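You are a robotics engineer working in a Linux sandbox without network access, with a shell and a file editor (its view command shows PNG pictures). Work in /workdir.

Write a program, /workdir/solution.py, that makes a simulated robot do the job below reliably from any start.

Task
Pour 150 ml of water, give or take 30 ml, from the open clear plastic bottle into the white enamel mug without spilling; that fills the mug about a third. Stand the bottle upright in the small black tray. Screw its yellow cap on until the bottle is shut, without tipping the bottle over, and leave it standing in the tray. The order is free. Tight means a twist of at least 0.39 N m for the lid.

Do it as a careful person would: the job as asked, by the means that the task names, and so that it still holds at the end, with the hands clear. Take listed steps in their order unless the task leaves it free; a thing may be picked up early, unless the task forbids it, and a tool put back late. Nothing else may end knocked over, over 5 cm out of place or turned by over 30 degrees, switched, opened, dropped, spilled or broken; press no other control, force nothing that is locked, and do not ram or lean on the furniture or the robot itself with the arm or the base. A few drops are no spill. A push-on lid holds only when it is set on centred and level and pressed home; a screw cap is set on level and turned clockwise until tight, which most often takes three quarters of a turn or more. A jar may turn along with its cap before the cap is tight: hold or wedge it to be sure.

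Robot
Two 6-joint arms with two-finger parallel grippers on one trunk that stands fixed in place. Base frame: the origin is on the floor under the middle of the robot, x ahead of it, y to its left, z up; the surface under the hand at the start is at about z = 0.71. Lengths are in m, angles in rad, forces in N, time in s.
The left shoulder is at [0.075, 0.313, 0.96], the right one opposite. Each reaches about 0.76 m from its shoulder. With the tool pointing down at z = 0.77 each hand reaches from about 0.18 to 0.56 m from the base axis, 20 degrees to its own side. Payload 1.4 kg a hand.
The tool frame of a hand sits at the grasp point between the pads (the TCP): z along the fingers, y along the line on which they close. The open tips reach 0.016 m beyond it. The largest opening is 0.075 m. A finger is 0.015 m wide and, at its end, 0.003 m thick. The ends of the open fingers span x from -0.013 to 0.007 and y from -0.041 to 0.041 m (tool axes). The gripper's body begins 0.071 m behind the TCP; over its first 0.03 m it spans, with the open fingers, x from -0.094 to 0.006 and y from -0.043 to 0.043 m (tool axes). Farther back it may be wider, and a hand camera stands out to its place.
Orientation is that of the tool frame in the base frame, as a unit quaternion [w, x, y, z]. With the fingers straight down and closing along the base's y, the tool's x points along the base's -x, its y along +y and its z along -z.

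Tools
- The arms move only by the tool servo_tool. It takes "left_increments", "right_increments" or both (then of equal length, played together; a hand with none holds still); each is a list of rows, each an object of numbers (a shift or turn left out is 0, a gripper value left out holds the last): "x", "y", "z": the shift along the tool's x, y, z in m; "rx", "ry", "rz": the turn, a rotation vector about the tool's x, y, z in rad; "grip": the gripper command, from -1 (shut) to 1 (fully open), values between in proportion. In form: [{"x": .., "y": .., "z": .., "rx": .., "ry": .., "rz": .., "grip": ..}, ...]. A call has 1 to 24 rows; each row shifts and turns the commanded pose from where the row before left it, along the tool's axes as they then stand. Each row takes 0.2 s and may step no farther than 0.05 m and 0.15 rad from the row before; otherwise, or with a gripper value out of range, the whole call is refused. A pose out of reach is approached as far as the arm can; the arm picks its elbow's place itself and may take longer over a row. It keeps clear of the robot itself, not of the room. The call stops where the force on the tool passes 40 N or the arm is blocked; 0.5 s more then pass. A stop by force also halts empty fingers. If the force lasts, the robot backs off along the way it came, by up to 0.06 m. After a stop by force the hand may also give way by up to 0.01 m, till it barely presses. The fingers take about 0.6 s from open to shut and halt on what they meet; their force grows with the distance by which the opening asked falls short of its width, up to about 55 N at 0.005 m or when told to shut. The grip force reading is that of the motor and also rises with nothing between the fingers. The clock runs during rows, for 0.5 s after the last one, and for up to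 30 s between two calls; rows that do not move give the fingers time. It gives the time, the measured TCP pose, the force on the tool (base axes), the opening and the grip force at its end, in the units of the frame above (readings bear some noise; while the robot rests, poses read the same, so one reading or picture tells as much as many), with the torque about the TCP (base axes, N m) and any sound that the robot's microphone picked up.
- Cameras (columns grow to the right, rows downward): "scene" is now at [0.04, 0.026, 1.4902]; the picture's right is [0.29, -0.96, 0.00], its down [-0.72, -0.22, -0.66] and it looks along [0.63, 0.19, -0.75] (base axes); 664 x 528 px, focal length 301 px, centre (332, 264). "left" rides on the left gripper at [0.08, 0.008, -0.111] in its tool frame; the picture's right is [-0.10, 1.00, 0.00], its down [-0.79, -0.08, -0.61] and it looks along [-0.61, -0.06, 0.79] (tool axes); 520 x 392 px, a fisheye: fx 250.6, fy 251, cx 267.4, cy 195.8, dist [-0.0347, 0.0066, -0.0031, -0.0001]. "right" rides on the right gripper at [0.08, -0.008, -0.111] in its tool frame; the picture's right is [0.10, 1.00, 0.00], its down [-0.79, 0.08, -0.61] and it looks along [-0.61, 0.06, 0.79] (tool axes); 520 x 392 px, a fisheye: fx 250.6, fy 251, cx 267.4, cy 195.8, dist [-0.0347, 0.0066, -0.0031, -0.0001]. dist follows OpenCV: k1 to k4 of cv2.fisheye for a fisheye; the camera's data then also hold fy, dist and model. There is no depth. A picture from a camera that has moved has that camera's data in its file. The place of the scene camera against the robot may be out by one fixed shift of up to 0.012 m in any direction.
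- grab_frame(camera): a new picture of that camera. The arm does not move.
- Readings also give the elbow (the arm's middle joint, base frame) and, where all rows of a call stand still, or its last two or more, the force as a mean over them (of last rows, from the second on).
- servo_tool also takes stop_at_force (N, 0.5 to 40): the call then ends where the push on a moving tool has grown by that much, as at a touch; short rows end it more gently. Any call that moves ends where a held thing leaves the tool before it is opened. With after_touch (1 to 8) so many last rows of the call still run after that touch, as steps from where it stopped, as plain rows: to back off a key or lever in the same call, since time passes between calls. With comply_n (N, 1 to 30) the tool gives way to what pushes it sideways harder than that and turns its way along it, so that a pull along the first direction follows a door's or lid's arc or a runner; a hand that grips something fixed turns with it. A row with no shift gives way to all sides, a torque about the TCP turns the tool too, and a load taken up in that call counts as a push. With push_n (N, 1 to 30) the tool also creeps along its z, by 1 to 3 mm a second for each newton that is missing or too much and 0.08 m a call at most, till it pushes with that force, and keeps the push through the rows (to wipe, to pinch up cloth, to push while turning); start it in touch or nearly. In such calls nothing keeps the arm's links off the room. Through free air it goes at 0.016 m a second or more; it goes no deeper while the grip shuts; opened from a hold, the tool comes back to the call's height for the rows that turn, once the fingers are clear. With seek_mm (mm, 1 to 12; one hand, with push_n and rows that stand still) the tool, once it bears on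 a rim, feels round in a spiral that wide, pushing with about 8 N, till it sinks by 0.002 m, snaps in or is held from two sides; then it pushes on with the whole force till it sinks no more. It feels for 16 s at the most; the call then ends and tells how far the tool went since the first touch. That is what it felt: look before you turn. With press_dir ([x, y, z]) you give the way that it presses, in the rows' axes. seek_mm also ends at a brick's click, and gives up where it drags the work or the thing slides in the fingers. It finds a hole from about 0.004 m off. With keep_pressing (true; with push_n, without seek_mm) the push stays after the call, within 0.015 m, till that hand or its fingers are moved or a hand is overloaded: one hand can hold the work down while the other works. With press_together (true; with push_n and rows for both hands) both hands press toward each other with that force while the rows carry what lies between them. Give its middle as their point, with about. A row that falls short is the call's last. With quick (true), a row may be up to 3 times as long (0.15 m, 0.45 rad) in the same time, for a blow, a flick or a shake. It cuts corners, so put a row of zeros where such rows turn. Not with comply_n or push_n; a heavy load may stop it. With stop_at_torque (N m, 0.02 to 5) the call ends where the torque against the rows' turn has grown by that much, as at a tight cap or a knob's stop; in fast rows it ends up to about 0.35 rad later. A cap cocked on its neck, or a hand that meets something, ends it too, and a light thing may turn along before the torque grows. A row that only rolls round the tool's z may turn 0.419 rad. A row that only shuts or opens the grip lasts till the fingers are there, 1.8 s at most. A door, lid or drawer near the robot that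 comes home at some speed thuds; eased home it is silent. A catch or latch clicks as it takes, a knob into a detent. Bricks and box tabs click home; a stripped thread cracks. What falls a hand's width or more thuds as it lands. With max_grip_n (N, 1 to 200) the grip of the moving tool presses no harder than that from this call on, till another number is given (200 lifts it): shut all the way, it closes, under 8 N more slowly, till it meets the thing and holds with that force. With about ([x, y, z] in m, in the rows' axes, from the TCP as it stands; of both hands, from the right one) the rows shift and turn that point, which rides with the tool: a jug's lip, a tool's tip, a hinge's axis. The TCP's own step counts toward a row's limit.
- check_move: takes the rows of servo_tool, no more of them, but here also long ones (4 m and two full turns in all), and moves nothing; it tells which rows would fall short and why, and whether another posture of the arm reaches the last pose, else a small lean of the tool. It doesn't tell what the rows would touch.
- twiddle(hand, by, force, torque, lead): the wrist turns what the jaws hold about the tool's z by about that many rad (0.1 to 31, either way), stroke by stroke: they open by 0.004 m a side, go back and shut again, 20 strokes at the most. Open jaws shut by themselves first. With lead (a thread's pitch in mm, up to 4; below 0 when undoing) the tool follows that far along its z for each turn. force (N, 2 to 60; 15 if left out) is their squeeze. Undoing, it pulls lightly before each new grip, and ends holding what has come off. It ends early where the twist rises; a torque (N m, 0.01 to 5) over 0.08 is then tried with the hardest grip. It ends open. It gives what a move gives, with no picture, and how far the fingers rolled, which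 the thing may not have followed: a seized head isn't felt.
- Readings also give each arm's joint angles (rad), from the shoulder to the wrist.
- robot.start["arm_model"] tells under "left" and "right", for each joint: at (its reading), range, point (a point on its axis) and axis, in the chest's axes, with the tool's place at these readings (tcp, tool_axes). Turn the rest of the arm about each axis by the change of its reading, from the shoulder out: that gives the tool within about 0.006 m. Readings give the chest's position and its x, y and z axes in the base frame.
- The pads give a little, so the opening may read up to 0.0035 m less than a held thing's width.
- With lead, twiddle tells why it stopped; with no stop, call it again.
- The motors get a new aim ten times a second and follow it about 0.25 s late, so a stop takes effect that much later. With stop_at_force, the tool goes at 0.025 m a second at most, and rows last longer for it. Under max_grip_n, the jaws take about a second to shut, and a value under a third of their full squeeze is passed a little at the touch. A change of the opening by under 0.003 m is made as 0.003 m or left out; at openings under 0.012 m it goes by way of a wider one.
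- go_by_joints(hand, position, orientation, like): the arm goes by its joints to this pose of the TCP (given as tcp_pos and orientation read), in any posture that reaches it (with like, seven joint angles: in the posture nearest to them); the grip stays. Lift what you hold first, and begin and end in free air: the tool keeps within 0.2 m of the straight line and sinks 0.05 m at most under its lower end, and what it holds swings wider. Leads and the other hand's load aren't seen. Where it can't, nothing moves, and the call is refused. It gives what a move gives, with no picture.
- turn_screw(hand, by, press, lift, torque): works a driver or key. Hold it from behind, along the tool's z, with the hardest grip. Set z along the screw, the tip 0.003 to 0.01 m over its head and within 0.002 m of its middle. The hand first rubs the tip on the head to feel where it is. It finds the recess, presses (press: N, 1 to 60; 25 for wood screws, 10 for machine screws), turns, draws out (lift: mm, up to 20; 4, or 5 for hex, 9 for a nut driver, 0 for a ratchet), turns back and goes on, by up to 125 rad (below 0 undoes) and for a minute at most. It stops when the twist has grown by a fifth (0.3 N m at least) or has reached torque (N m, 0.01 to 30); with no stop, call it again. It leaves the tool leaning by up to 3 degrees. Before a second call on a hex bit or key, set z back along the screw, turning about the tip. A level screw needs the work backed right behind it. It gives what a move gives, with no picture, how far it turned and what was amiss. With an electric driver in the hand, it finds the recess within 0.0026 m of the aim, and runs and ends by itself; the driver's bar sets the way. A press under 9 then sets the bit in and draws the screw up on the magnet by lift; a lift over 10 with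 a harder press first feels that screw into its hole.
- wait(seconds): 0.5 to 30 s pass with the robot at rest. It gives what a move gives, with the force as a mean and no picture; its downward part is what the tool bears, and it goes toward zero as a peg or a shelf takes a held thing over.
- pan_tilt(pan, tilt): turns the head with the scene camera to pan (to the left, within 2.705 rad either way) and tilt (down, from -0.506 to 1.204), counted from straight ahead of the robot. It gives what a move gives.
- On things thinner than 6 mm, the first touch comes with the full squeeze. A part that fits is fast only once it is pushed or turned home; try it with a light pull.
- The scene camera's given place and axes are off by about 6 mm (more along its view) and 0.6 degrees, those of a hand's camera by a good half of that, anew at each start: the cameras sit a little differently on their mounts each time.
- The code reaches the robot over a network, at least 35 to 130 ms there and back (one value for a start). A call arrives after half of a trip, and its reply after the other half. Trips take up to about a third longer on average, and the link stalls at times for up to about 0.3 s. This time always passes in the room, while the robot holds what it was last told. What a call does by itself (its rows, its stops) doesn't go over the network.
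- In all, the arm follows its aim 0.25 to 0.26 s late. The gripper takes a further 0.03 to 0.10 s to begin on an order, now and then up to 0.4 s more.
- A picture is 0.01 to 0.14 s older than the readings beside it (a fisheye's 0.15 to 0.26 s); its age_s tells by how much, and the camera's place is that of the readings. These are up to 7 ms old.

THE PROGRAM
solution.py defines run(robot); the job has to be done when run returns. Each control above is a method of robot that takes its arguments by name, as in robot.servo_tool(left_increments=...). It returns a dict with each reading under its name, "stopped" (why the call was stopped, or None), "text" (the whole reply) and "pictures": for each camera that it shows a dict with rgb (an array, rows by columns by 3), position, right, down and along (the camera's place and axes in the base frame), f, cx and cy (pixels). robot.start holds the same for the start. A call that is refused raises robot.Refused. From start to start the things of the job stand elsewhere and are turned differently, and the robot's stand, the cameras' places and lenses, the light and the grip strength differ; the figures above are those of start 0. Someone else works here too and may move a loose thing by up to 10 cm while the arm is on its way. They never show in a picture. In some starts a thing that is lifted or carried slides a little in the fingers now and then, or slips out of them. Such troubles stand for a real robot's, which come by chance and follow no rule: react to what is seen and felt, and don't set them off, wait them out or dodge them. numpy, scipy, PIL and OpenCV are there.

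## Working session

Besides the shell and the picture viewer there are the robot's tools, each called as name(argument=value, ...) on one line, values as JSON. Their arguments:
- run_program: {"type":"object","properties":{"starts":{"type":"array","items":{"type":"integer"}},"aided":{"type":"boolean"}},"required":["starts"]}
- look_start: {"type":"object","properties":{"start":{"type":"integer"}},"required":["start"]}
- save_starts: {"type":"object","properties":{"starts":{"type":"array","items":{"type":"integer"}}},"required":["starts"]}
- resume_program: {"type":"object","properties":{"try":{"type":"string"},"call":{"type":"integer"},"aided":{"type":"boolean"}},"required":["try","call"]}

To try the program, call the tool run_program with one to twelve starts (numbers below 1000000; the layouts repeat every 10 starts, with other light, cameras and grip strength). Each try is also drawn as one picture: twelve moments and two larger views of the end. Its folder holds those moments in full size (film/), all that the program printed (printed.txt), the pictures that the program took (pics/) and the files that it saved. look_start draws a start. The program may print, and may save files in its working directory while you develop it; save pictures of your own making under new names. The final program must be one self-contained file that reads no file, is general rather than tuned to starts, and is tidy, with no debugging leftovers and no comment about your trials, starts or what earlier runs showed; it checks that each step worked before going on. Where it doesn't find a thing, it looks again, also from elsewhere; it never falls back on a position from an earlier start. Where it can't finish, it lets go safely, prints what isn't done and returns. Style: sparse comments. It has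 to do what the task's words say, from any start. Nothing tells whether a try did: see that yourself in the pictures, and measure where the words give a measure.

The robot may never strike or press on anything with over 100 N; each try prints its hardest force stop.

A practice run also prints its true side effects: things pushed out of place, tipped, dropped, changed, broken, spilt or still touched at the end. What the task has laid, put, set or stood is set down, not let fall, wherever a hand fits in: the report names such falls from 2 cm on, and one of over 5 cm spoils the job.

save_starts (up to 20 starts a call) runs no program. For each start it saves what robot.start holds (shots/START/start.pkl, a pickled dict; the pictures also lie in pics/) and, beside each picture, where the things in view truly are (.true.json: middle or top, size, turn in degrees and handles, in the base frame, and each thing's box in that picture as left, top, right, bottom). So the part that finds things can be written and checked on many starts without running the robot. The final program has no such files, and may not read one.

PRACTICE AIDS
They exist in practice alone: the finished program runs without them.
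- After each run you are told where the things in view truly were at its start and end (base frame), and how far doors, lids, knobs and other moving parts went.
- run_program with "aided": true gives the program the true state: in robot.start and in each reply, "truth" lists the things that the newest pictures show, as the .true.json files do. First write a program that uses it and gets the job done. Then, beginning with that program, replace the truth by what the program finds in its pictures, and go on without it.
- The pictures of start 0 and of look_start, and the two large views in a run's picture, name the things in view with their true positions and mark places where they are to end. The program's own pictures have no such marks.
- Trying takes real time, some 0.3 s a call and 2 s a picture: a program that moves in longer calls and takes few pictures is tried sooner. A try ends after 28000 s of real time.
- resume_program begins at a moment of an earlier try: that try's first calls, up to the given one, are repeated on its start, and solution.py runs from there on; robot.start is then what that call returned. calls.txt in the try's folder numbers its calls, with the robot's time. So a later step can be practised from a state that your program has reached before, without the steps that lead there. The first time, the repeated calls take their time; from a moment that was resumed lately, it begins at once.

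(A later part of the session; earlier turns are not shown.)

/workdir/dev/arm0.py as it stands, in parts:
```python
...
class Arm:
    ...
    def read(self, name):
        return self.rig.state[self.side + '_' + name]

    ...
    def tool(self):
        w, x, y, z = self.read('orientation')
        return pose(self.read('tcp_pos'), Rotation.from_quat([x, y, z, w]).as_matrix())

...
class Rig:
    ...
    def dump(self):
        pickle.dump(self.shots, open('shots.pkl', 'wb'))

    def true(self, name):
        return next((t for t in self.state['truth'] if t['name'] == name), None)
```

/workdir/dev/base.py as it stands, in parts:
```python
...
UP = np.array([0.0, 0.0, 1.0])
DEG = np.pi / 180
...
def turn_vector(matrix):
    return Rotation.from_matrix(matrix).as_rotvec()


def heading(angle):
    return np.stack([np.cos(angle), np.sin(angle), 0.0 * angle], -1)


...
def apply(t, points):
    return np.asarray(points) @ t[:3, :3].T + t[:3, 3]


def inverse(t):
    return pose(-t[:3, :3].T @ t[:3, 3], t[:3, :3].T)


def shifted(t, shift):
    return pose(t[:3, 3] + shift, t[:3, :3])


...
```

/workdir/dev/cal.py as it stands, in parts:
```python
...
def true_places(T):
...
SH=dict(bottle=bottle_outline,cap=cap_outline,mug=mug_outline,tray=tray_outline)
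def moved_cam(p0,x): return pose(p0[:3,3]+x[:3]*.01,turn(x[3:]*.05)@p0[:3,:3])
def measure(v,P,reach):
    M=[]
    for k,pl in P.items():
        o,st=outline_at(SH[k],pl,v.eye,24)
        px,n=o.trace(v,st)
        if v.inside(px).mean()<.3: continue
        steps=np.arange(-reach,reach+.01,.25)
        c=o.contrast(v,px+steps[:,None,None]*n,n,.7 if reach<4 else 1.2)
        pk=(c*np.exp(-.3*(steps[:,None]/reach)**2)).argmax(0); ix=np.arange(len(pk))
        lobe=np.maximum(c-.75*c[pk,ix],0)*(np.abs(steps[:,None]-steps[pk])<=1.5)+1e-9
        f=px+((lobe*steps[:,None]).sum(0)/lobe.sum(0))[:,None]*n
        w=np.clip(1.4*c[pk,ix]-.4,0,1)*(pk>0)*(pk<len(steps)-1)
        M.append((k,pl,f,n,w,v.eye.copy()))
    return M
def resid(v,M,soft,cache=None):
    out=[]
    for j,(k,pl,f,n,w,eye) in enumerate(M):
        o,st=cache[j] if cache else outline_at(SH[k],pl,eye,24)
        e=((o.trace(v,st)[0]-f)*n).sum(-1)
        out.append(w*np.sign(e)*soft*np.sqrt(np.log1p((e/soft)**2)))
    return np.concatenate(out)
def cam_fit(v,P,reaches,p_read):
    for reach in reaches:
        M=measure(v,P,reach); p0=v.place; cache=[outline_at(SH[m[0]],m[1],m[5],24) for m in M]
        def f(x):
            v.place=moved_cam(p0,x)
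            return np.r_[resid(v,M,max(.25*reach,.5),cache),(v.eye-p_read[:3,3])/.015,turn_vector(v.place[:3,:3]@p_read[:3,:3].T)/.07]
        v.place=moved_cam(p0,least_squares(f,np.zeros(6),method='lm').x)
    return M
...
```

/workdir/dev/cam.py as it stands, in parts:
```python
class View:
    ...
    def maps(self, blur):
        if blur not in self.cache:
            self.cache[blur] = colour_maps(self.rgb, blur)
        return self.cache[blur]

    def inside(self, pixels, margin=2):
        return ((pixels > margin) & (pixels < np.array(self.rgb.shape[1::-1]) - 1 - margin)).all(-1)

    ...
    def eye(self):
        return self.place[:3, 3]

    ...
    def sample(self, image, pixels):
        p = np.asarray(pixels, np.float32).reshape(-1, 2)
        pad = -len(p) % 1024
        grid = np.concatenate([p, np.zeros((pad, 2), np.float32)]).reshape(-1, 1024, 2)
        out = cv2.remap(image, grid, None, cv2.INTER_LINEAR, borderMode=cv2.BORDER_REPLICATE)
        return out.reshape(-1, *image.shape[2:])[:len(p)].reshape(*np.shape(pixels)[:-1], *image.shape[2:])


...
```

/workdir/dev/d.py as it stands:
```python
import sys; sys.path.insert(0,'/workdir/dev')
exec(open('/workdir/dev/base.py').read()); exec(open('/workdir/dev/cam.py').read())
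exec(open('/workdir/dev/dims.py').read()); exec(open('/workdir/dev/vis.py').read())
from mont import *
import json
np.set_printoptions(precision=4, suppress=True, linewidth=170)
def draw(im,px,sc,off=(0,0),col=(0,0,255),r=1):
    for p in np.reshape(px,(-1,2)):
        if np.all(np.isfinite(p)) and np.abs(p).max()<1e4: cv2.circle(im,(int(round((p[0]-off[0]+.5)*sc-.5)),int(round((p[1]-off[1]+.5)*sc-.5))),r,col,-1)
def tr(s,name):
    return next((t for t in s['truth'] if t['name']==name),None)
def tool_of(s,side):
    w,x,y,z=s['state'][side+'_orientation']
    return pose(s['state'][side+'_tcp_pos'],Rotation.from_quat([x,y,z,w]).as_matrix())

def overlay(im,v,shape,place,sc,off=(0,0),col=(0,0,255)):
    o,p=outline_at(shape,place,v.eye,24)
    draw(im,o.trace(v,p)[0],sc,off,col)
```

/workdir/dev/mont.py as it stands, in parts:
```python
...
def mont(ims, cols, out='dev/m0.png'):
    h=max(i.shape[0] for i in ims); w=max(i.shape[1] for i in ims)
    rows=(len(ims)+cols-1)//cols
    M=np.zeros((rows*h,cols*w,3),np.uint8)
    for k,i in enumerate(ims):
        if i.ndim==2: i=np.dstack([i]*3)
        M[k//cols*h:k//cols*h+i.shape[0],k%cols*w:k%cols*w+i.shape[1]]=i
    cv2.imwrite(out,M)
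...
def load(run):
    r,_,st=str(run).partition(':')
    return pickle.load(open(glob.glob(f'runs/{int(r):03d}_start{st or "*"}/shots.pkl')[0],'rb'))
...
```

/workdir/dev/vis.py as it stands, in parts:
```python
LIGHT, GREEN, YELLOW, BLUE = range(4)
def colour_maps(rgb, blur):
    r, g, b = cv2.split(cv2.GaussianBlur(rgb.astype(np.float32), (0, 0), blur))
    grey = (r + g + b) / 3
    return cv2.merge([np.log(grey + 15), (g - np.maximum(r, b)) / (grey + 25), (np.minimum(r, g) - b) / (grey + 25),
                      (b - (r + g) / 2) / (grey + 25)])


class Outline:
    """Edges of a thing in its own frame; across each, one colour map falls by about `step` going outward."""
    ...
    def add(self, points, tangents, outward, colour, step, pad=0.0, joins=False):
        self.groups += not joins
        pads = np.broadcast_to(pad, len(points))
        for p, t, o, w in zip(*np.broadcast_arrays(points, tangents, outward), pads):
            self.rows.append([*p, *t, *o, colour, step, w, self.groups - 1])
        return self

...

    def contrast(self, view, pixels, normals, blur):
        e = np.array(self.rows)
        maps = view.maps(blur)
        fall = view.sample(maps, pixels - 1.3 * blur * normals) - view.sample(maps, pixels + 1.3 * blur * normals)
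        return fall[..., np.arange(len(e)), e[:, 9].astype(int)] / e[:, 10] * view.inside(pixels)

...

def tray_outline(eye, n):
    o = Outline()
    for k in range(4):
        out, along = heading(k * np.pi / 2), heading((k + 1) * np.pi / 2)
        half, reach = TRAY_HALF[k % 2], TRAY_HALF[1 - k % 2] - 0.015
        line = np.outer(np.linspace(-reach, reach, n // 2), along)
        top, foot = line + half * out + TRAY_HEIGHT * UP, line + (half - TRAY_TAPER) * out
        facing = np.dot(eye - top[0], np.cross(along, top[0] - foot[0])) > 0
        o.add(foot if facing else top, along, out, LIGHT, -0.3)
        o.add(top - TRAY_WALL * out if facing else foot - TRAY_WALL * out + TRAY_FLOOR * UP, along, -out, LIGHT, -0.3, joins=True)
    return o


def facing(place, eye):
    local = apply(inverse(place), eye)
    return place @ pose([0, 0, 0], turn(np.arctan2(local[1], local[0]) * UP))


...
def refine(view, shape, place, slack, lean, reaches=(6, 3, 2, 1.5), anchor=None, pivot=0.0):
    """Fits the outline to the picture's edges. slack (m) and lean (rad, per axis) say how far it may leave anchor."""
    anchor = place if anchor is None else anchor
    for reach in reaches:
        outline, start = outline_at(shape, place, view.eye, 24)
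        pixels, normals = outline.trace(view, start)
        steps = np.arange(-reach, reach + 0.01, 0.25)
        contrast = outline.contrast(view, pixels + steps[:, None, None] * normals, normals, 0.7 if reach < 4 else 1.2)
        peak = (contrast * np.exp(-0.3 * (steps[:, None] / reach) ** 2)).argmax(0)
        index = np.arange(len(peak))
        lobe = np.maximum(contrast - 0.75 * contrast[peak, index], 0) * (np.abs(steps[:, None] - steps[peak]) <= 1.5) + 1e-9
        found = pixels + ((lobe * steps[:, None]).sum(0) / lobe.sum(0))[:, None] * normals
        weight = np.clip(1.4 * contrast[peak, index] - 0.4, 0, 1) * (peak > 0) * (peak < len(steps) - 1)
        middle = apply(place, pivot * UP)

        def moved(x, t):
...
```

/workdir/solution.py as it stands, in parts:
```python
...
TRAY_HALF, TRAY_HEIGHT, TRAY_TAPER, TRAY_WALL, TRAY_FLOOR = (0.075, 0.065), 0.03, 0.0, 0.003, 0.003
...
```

View /workdir/dev/m0.png

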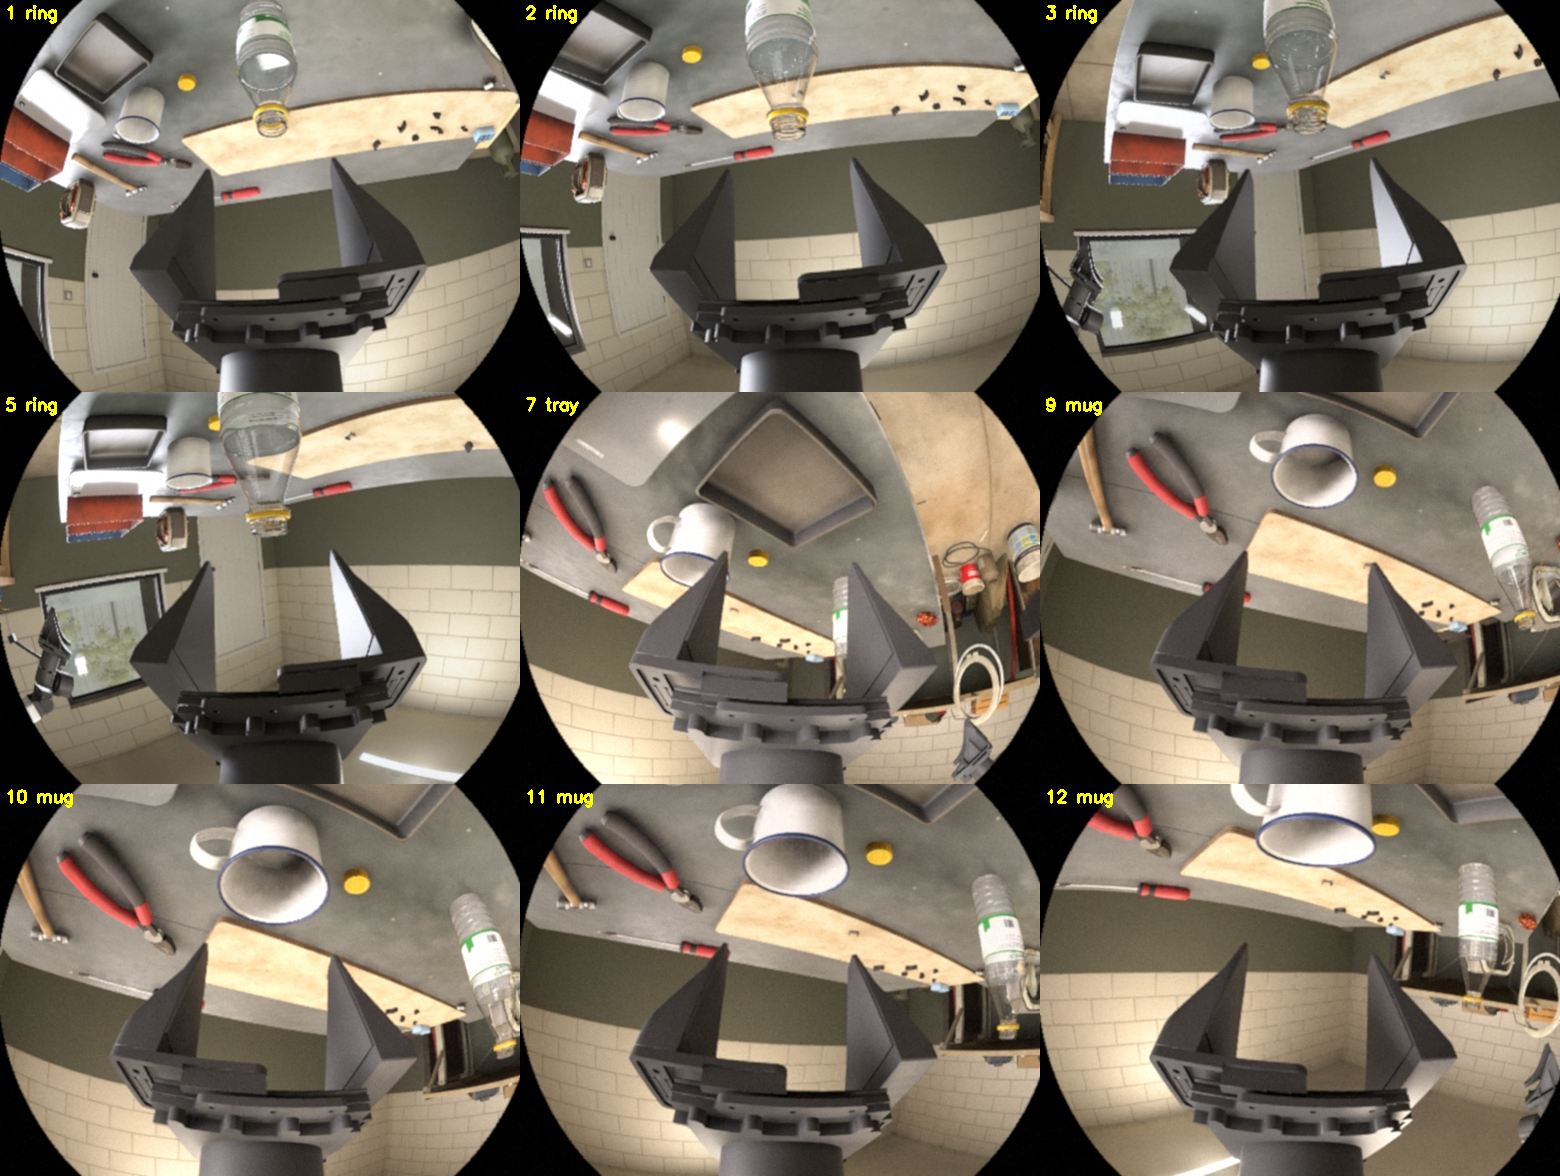

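```bash
cd /workdir; cat > dev/cal2.py <<'EOF'
exec(open('dev/cal.py').read().split("if __name__")[0])
C=pickle.load(open('dev/cal.pkl','rb'))
skip={('6:6',9),('3',9),('3',10),('3',11),('3',2)}
D=[];cache={}
for run,i,pl in C:
    if (run,i) in skip: continue
    if run=='6:10' and i>12: continue
    if run not in cache: cache[run]=load(run)
    s=cache[run][i]; v=View(s['pic']); pr=v.place; v.place=pl
    T=json.load(open(f"shots/{run.partition(':')[2] or 0}/pics/000_scene.true.json"))['things']
    D.append([run,i,s,v,pr,T])
names=['BOTTLE_RADIUS','LABEL_FOOT','LABEL_LINE','RING_RADIUS','RING_HEIGHT','RH1','MUG_RIM','RIM_HALF','MUG_WALL','MUGOFF','CAP_RADIUS','CAP_TOP','CAP_HEIGHT','TH0','TH1','TRAY_TAPER','TRAY_WALL','TRAY_HEIGHT']
G=globals(); G.update(RH1=.002,MUGOFF=.016,TH0=.075,TH1=.065)
def setd(x):
    G.update(zip(names,x)); G['RING_HALF']=(.0006,RH1); G['TRAY_HALF']=(TH0,TH1)
def places(T):
    P=true_places(T)
    t=next(t for t in T if t['name']=='enamel mug')
    P['mug']=shifted(P['mug'],(0.016-MUGOFF)*heading(t['yaw']*DEG))
    return P
x=np.array([G[n] for n in names]); x0=x.copy()
for it,reach in enumerate((3,3,2,2,1.5,1.5)):
    setd(x); A=np.eye(len(x))/.003**2; b=-(x-x0)/.003**2; tot=[]
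    for d in D:
        v=d[3]; P=places(d[5]); M=cam_fit(v,P,(reach,),d[4]); p0=v.place
        def r(y,z):
            setd(y); PP=places(d[5]); v.place=moved_cam(p0,z)
            return resid(v,[(m[0],PP[m[0]])+m[2:] for m in M],.5)/.5
        r0=r(x,np.zeros(6)); tot.append(np.sqrt(np.mean(r0**2)))
        J=np.array([(r(x+1e-5*e,np.zeros(6))-r0)/1e-5 for e in np.eye(len(x))]).T
        K=np.array([(r(x,1e-3*e)-r0)/1e-3 for e in np.eye(6)]).T
        setd(x); v.place=p0
        Pj=J-K@np.linalg.solve(K.T@K+np.eye(6)*.4,K.T@J)
        A+=Pj.T@Pj; b-=Pj.T@r0
    x=x+np.linalg.solve(A,b)
    print(it,np.mean(tot).round(3),{n:round(a*1000,1) for n,a in zip(names,x)})
setd(x)
ims=[]
for run,i,s,v,pr,T in D:
    P=places(T); cam_fit(v,P,(1.5,),pr)
    E=v.place@inverse(pr); tool=tool_of(s,s['camera'])
    print(run,i,s['camera'],'tcp err mm',((apply(E,tool[:3,3])-tool[:3,3])*1000).round(1),'rot',(turn_vector(E[:3,:3])/DEG).round(1),'q',np.array(s['state'][s['camera']+'_joint angles']).round(2))
    if (run,i) in (('6:10',10),('6:10',7),('6:10',2),('6:6',15)):
        im=bgr(s,2,(60,0,500,230),f'{run} {i}')
        for k in P: overlay(im,v,SH[k],P[k],2,(60,0))
        ims.append(im)
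pickle.dump([(r,i,v.place) for r,i,s,v,pr,P in D],open('dev/cal2.pkl','wb'))
mont(ims,2)
EOF
time python3 dev/cal2.py
```

```text
0 0.709 {'BOTTLE_RADIUS': np.float64(32.8), 'LABEL_FOOT': np.float64(61.4), 'LABEL_LINE': np.float64(110.9), 'RING_RADIUS': np.float64(15.4), 'RING_HEIGHT': np.float64(198.2), 'RH1': np.float64(2.0), 'MUG_RIM': np.float64(42.4), 'RIM_HALF': np.float64(1.4), 'MUG_WALL': np.float64(40.1), 'MUGOFF': np.float64(15.4), 'CAP_RADIUS': np.float64(15.4), 'CAP_TOP': np.float64(13.9), 'CAP_HEIGHT': np.float64(13.6), 'TH0': np.float64(75.4), 'TH1': np.float64(64.2), 'TRAY_TAPER': np.float64(3.4), 'TRAY_WALL': np.float64(2.9), 'TRAY_HEIGHT': np.float64(25.1)}
1 0.61 {'BOTTLE_RADIUS': np.float64(33.0), 'LABEL_FOOT': np.float64(61.9), 'LABEL_LINE': np.float64(111.1), 'RING_RADIUS': np.float64(15.5), 'RING_HEIGHT': np.float64(198.6), 'RH1': np.float64(2.0), 'MUG_RIM': np.float64(42.6), 'RIM_HALF': np.float64(1.3), 'MUG_WALL': np.float64(40.4), 'MUGOFF': np.float64(15.4), 'CAP_RADIUS': np.float64(15.3), 'CAP_TOP': np.float64(14.1), 'CAP_HEIGHT': np.float64(13.5), 'TH0': np.float64(74.9), 'TH1': np.float64(64.2), 'TRAY_TAPER': np.float64(2.6), 'TRAY_WALL': np.float64(2.3), 'TRAY_HEIGHT': np.float64(25.1)}
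2 0.582 {'BOTTLE_RADIUS': np.float64(33.0), 'LABEL_FOOT': np.float64(62.4), 'LABEL_LINE': np.float64(111.3), 'RING_RADIUS': np.float64(15.6), 'RING_HEIGHT': np.float64(199.0), 'RH1': np.float64(2.0), 'MUG_RIM': np.float64(42.8), 'RIM_HALF': np.float64(1.3), 'MUG_WALL': np.float64(40.6), 'MUGOFF': np.float64(15.3), 'CAP_RADIUS': np.float64(15.4), 'CAP_TOP': np.float64(14.4), 'CAP_HEIGHT': np.float64(13.3), 'TH0': np.float64(73.9), 'TH1': np.float64(63.5), 'TRAY_TAPER': np.float64(1.4), 'TRAY_WALL': np.float64(0.9), 'TRAY_HEIGHT': np.float64(25.7)}
3 0.556 {'BOTTLE_RADIUS': np.float64(33.0), 'LABEL_FOOT': np.float64(62.7), 'LABEL_LINE': np.float64(111.4), 'RING_RADIUS': np.float64(15.7), 'RING_HEIGHT': np.float64(199.2), 'RH1': np.float64(2.0), 'MUG_RIM': np.float64(42.9), 'RIM_HALF': np.float64(1.3), 'MUG_WALL': np.float64(40.6), 'MUGOFF': np.float64(15.4), 'CAP_RADIUS': np.float64(15.3), 'CAP_TOP': np.float64(14.8), 'CAP_HEIGHT': np.float64(13.1), 'TH0': np.float64(73.7), 'TH1': np.float64(63.3), 'TRAY_TAPER': np.float64(1.0), 'TRAY_WALL': np.float64(0.6), 'TRAY_HEIGHT': np.float64(25.8)}
4 0.508 {'BOTTLE_RADIUS': np.float64(33.0), 'LABEL_FOOT': np.float64(62.8), 'LABEL_LINE': np.float64(111.5), 'RING_RADIUS': np.float64(15.7), 'RING_HEIGHT': np.float64(199.3), 'RH1': np.float64(2.0), 'MUG_RIM': np.float64(42.9), 'RIM_HALF': np.float64(1.3), 'MUG_WALL': np.float64(40.6), 'MUGOFF': np.float64(15.4), 'CAP_RADIUS': np.float64(15.3), 'CAP_TOP': np.float64(15.1), 'CAP_HEIGHT': np.float64(12.9), 'TH0': np.float64(73.5), 'TH1': np.float64(63.3), 'TRAY_TAPER': np.float64(0.8), 'TRAY_WALL': np.float64(0.4), 'TRAY_HEIGHT': np.float64(25.9)}
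5 0.504 {'BOTTLE_RADIUS': np.float64(33.0), 'LABEL_FOOT': np.float64(62.8), 'LABEL_LINE': np.float64(111.5), 'RING_RADIUS': np.float64(15.8), 'RING_HEIGHT': np.float64(199.2), 'RH1': np.float64(2.0), 'MUG_RIM': np.float64(42.9), 'RIM_HALF': np.float64(1.3), 'MUG_WALL': np.float64(40.6), 'MUGOFF': np.float64(15.5), 'CAP_RADIUS': np.float64(15.3), 'CAP_TOP': np.float64(15.2), 'CAP_HEIGHT': np.float64(12.9), 'TH0': np.float64(73.4), 'TH1': np.float64(63.2), 'TRAY_TAPER': np.float64(0.7), 'TRAY_WALL': np.float64(0.2), 'TRAY_HEIGHT': np.float64(26.0)}
3 1 right tcp err mm [ 0.2 -0.   1.7] rot [-1.7  1.8  0.3] q [ 0.1  -0.18  0.    2.02  0.62  1.45 -0.14]
3 3 right tcp err mm [ 3.  -4.3 -5.7] rot [-3.2  0.6 -0.7] q [ 0.8   0.32  0.    2.32 -0.72  1.56  0.  ]
3 5 right tcp err mm [ 4.4 -6.3 -7.1] rot [-3.2  0.8  0.1] q [ 0.8   0.67  0.    2.   -0.76  1.57  0.  ]
3 7 right tcp err mm [ 5.5 -9.1 -8.5] rot [-2.8  0.2  0.1] q [ 0.8   0.87  0.    1.75 -0.71  1.57  0.  ]
6:6 1 left tcp err mm [ 2.1 -0.5 -7.4] rot [ 0.9  1.5 -3.4] q [ 0.3   0.03  0.    1.81  0.76  1.56 -0.  ]
6:6 2 left tcp err mm [ 2.8 -0.2 -8.4] rot [ 1.9  1.3 -3.2] q [ 0.3  -0.1   0.    2.11  0.35  1.58  0.  ]
6:6 3 left tcp err mm [ 0.1 -4.2 -5.7] rot [ 1.1 -0.3 -2.8] q [ 0.13  0.    0.    2.02  0.44  1.1  -0.53]
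6:6 4 left tcp err mm [ 0.5 -2.2 -5.5] rot [ 1.1 -0.3 -2.7] q [ 0.14  0.07  0.    2.02  0.41  1.1  -0.53]
6:6 5 left tcp err mm [-0.7 -4.4 -5. ] rot [ 1.7 -1.4 -2.6] q [ 0.02 -0.08  0.    2.29  0.06  0.9  -0.5 ]
6:6 6 left tcp err mm [ 1.5  0.5 -6.6] rot [-0.5  1.6 -3. ] q [ 0.3   0.49  0.    1.27  1.18  1.56 -0.01]
6:6 7 left tcp err mm [ 1.8 -0.2 -7.2] rot [-0.6  1.7 -3.1] q [0.3  0.52 0.   1.05 1.4  1.57 0.  ]
6:6 8 right tcp err mm [ 5.4 -4.6 -5.8] rot [-1.9 -1.1  2.7] q [0.69 0.74 0.   1.16 0.88 1.58 0.01]
6:6 10 right tcp err mm [ 0.7 -0.6 -6.1] rot [-1.9 -1.4  2.1] q [ 0.35  0.74  0.    1.03  0.82  1.56 -0.01]
6:6 11 right tcp err mm [ 1.9 -0.9 -4.6] rot [-2.4 -0.5  1.5] q [0.35 0.94 0.   0.93 0.76 1.57 0.  ]
6:6 12 right tcp err mm [ 2.5  0.1 -4.5] rot [-2.9 -0.4  1. ] q [0.35 0.64 0.   1.5  0.22 1.57 0.  ]
6:6 13 right tcp err mm [ 3.7  3.3 -4.5] rot [-2.6 -1.4  0.9] q [ 0.23  0.56  0.    1.8  -0.21  1.18 -0.25]
6:6 14 right tcp err mm [ 2.3 -1.8 -4.6] rot [-2.4 -0.5  1.4] q [ 0.35  1.03  0.    0.77  0.87  1.57 -0.  ]
6:6 15 right tcp err mm [ 3.4 -2.1 -4.9] rot [-2.8 -0.8  1.9] q [0.47 0.72 0.   1.48 0.27 1.57 0.  ]
6:10 1 left tcp err mm [-3.9 -1.3  3.5] rot [ 0.4 -1.4  1.7] q [0.22 0.35 0.   1.42 0.83 1.56 0.  ]
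6:10 2 left tcp err mm [-9.2 -1.1  4.8] rot [ 0.  -1.4  1.9] q [0.22 0.2  0.   1.81 0.36 1.58 0.  ]
6:10 3 left tcp err mm [-12.8   5.5   6.4] rot [ 0.5 -0.9  2.2] q [ 0.08  0.29  0.    1.68  0.49  1.12 -0.5 ]
6:10 4 left tcp err mm [-11.    7.5   5.2] rot [ 0.4 -0.9  2.3] q [ 0.08  0.35  0.    1.67  0.45  1.12 -0.5 ]
6:10 5 left tcp err mm [-12.9   7.1   2.6] rot [-0.2 -0.6  2.1] q [-0.    0.21  0.    2.01  0.03  0.94 -0.44]
6:10 6 right tcp err mm [ 3.6 -8.3 -0. ] rot [-1.   2.1  1.4] q [ 0.49  0.48  0.    1.61  0.7   1.58 -0.01]
6:10 7 right tcp err mm [ 1.3 -2.2 -2.7] rot [-1.5  1.4  1. ] q [ 0.42  0.46  0.    1.75  0.46  1.38 -0.36]
6:10 8 right tcp err mm [ 3.7 -7.5  0.3] rot [-1.1  2.2  1.2] q [0.49 0.82 0.   1.17 0.96 1.61 0.25]
6:10 9 right tcp err mm [-0.1 -4.8 -6.1] rot [-0.7  1.3  1.2] q [0.39 0.95 0.   0.68 0.98 1.58 0.01]
6:10 10 right tcp err mm [-0.7 -3.6 -5.4] rot [-1.1  1.6  1.2] q [0.38 1.16 0.   0.51 0.95 1.57 0.  ]
6:10 11 right tcp err mm [ 1.1 -2.7 -6.2] rot [-1.6  2.   0.9] q [ 0.38  0.73  0.    1.34  0.31  1.57 -0.  ]
6:10 12 right tcp err mm [ 3.1 -1.2 -7.6] rot [-1.4  1.7  0.9] q [ 0.27  0.65  0.    1.66 -0.16  1.18 -0.24]
real	0m31.009s
user	0m30.818s
sys	0m0.221s
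```

View /workdir/dev/m0.png

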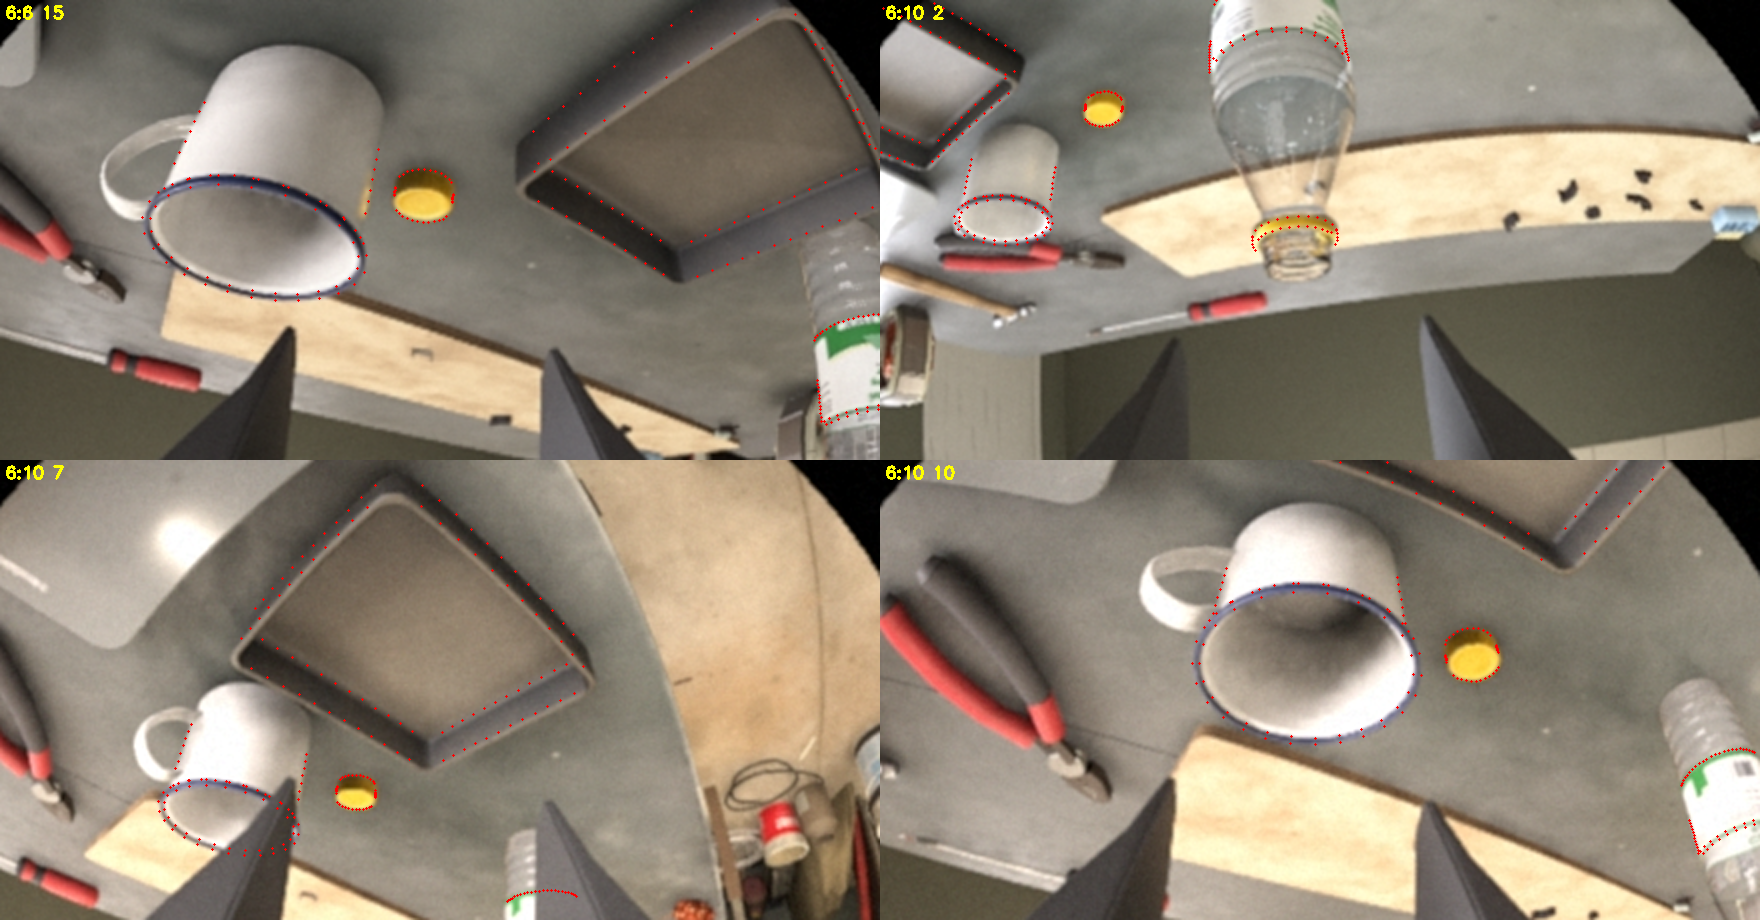

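```bash
cd /workdir; python3 - <<'EOF'
s=open('dev/vis.py').read()
s=s.replace('''    return cv2.merge([np.log(grey + 15), (g - np.maximum(r, b)) / (grey + 25), (np.minimum(r, g) - b) / (grey + 25),
                      (b - (r + g) / 2) / (grey + 25)])''','''    return cv2.merge([grey, g - np.maximum(r, b), np.minimum(r, g) - b, b - (r + g) / 2])''')
s=s.replace('''        maps = view.maps(blur)
        fall = view.sample(maps, pixels - 1.3 * blur * normals) - view.sample(maps, pixels + 1.3 * blur * normals)
        return fall[..., np.arange(len(e)), e[:, 9].astype(int)] / e[:, 10] * view.inside(pixels)''','''        maps, at = view.maps(blur), pixels + slide * normals
        fall = view.sample(maps, at - 1.3 * blur * normals) - view.sample(maps, at + 1.3 * blur * normals)
        light = view.sample(view.maps(2.5), pixels)[..., LIGHT] + 20
        return fall[..., np.arange(len(e)), e[:, 9].astype(int)] / light / e[:, 10] * view.inside(at)''')
s=s.replace("def contrast(self, view, pixels, normals, blur):","def contrast(self, view, pixels, normals, blur, slide=0.0):")
s=s.replace("outline.contrast(view, pixels + steps[:, None, None] * normals, normals, 0.7 if reach < 4 else 1.2)","outline.contrast(view, pixels, normals, 0.7 if reach < 4 else 1.2, steps[:, None, None])")
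a=s.index("def tray_outline"); b=s.index("def facing")
s=s[:a]+'''def tray_outline(eye, n):
    o = Outline()
    for k in range(4):
        out, along = heading(k * np.pi / 2), heading((k + 1) * np.pi / 2)
        half, reach = TRAY_HALF[k % 2], TRAY_HALF[1 - k % 2] - 0.02
        line = np.outer(np.linspace(-reach, reach, n // 2), along)
        if eye @ out > half:
            o.add(line + half * out, along, out, LIGHT, -0.3)
            o.add(line + half * out + TRAY_HEIGHT * UP, along, UP, LIGHT, -0.3, joins=True)
        else:
            o.add(line + (half - TRAY_WALL) * out + TRAY_FLOOR * UP, along, -out, LIGHT, -0.3)
            o.add(line + (half - TRAY_WALL) * out + TRAY_HEIGHT * UP, along, UP, LIGHT, -0.3, joins=True)
    return o


'''+s[b:]
open('dev/vis.py','w').write(s)
s=open('dev/cal.py').read()
s=s.replace("o.contrast(v,px+steps[:,None,None]*n,n,.7 if reach<4 else 1.2)","o.contrast(v,px,n,.7 if reach<4 else 1.2,steps[:,None,None])")
open('dev/cal.py','w').write(s)
s=open('dev/cal2.py').read()
s=s.replace("'TRAY_TAPER'","'TRAY_FLOOR'").replace("round(a*1000,1)","float(round(a*1000,1))").replace("(3,3,2,2,1.5,1.5)","(3,3,2,2,1.5,1.5,1.5,1.5)")
s=s.replace("x0=x.copy()","x0=x.copy(); sg=np.array([.0003 if n in ('TH0','TH1','TRAY_HEIGHT') else .003 for n in names])").replace("np.eye(len(x))/.003**2","np.diag(1/sg**2)").replace("/.003**2; tot","/sg**2; tot")
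open('dev/cal2.py','w').write(s)
EOF
time python3 dev/cal2.py | cut -c1-420 | head -12
```

```text
0 0.645 {'BOTTLE_RADIUS': 33.0, 'LABEL_FOOT': 61.9, 'LABEL_LINE': 111.1, 'RING_RADIUS': 15.3, 'RING_HEIGHT': 198.7, 'RH1': 2.2, 'MUG_RIM': 42.8, 'RIM_HALF': 1.6, 'MUG_WALL': 40.3, 'MUGOFF': 15.3, 'CAP_RADIUS': 14.5, 'CAP_TOP': 13.8, 'CAP_HEIGHT': 12.5, 'TH0': 74.5, 'TH1': 64.7, 'TRAY_FLOOR': 3.8, 'TRAY_WALL': 3.6, 'TRAY_HEIGHT': 29.3}
1 0.532 {'BOTTLE_RADIUS': 32.9, 'LABEL_FOOT': 61.9, 'LABEL_LINE': 111.0, 'RING_RADIUS': 15.3, 'RING_HEIGHT': 198.7, 'RH1': 2.2, 'MUG_RIM': 43.0, 'RIM_HALF': 1.6, 'MUG_WALL': 40.6, 'MUGOFF': 15.3, 'CAP_RADIUS': 14.9, 'CAP_TOP': 14.2, 'CAP_HEIGHT': 12.2, 'TH0': 74.4, 'TH1': 64.5, 'TRAY_FLOOR': 3.7, 'TRAY_WALL': 3.5, 'TRAY_HEIGHT': 29.1}
2 0.496 {'BOTTLE_RADIUS': 32.9, 'LABEL_FOOT': 61.9, 'LABEL_LINE': 111.0, 'RING_RADIUS': 15.3, 'RING_HEIGHT': 198.7, 'RH1': 2.3, 'MUG_RIM': 43.1, 'RIM_HALF': 1.6, 'MUG_WALL': 40.6, 'MUGOFF': 15.3, 'CAP_RADIUS': 14.9, 'CAP_TOP': 14.4, 'CAP_HEIGHT': 12.0, 'TH0': 74.4, 'TH1': 64.5, 'TRAY_FLOOR': 3.6, 'TRAY_WALL': 3.5, 'TRAY_HEIGHT': 29.0}
3 0.492 {'BOTTLE_RADIUS': 32.9, 'LABEL_FOOT': 62.0, 'LABEL_LINE': 110.9, 'RING_RADIUS': 15.3, 'RING_HEIGHT': 198.8, 'RH1': 2.3, 'MUG_RIM': 43.2, 'RIM_HALF': 1.6, 'MUG_WALL': 40.7, 'MUGOFF': 15.3, 'CAP_RADIUS': 14.9, 'CAP_TOP': 14.4, 'CAP_HEIGHT': 12.0, 'TH0': 74.4, 'TH1': 64.4, 'TRAY_FLOOR': 3.5, 'TRAY_WALL': 3.4, 'TRAY_HEIGHT': 28.9}
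4 0.465 {'BOTTLE_RADIUS': 32.9, 'LABEL_FOOT': 62.0, 'LABEL_LINE': 110.9, 'RING_RADIUS': 15.4, 'RING_HEIGHT': 198.8, 'RH1': 2.3, 'MUG_RIM': 43.2, 'RIM_HALF': 1.6, 'MUG_WALL': 40.7, 'MUGOFF': 15.3, 'CAP_RADIUS': 14.9, 'CAP_TOP': 14.4, 'CAP_HEIGHT': 11.9, 'TH0': 74.4, 'TH1': 64.4, 'TRAY_FLOOR': 3.5, 'TRAY_WALL': 3.4, 'TRAY_HEIGHT': 28.9}
5 0.465 {'BOTTLE_RADIUS': 32.9, 'LABEL_FOOT': 62.0, 'LABEL_LINE': 110.9, 'RING_RADIUS': 15.4, 'RING_HEIGHT': 198.8, 'RH1': 2.3, 'MUG_RIM': 43.2, 'RIM_HALF': 1.6, 'MUG_WALL': 40.7, 'MUGOFF': 15.3, 'CAP_RADIUS': 14.9, 'CAP_TOP': 14.4, 'CAP_HEIGHT': 11.9, 'TH0': 74.4, 'TH1': 64.4, 'TRAY_FLOOR': 3.5, 'TRAY_WALL': 3.4, 'TRAY_HEIGHT': 28.9}
6 0.465 {'BOTTLE_RADIUS': 32.9, 'LABEL_FOOT': 62.0, 'LABEL_LINE': 110.9, 'RING_RADIUS': 15.4, 'RING_HEIGHT': 198.8, 'RH1': 2.3, 'MUG_RIM': 43.2, 'RIM_HALF': 1.6, 'MUG_WALL': 40.7, 'MUGOFF': 15.3, 'CAP_RADIUS': 15.0, 'CAP_TOP': 14.4, 'CAP_HEIGHT': 11.9, 'TH0': 74.4, 'TH1': 64.4, 'TRAY_FLOOR': 3.4, 'TRAY_WALL': 3.4, 'TRAY_HEIGHT': 28.9}
7 0.465 {'BOTTLE_RADIUS': 32.9, 'LABEL_FOOT': 62.0, 'LABEL_LINE': 110.9, 'RING_RADIUS': 15.4, 'RING_HEIGHT': 198.8, 'RH1': 2.3, 'MUG_RIM': 43.2, 'RIM_HALF': 1.6, 'MUG_WALL': 40.7, 'MUGOFF': 15.3, 'CAP_RADIUS': 15.0, 'CAP_TOP': 14.4, 'CAP_HEIGHT': 11.9, 'TH0': 74.4, 'TH1': 64.4, 'TRAY_FLOOR': 3.4, 'TRAY_WALL': 3.4, 'TRAY_HEIGHT': 28.8}
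3 1 right tcp err mm [-1.4 -1.4  1. ] rot [-1.4  1.6  0.3] q [ 0.1  -0.18  0.    2.02  0.62  1.45 -0.14]
3 3 right tcp err mm [ 5.2 -8.  -6.4] rot [-3.   0.7  0.2] q [ 0.8   0.32  0.    2.32 -0.72  1.56  0.  ]
3 5 right tcp err mm [ 4.8 -8.7 -7.2] rot [-3.2  0.9  0.9] q [ 0.8   0.67  0.    2.   -0.76  1.57  0.  ]
3 7 right tcp err mm [ 5.8 -9.4 -8.4] rot [-3.2  0.7  0.5] q [ 0.8   0.87  0.    1.75 -0.71  1.57  0.  ]
real	0m31.609s
user	0m31.326s
sys	0m0.432s
```

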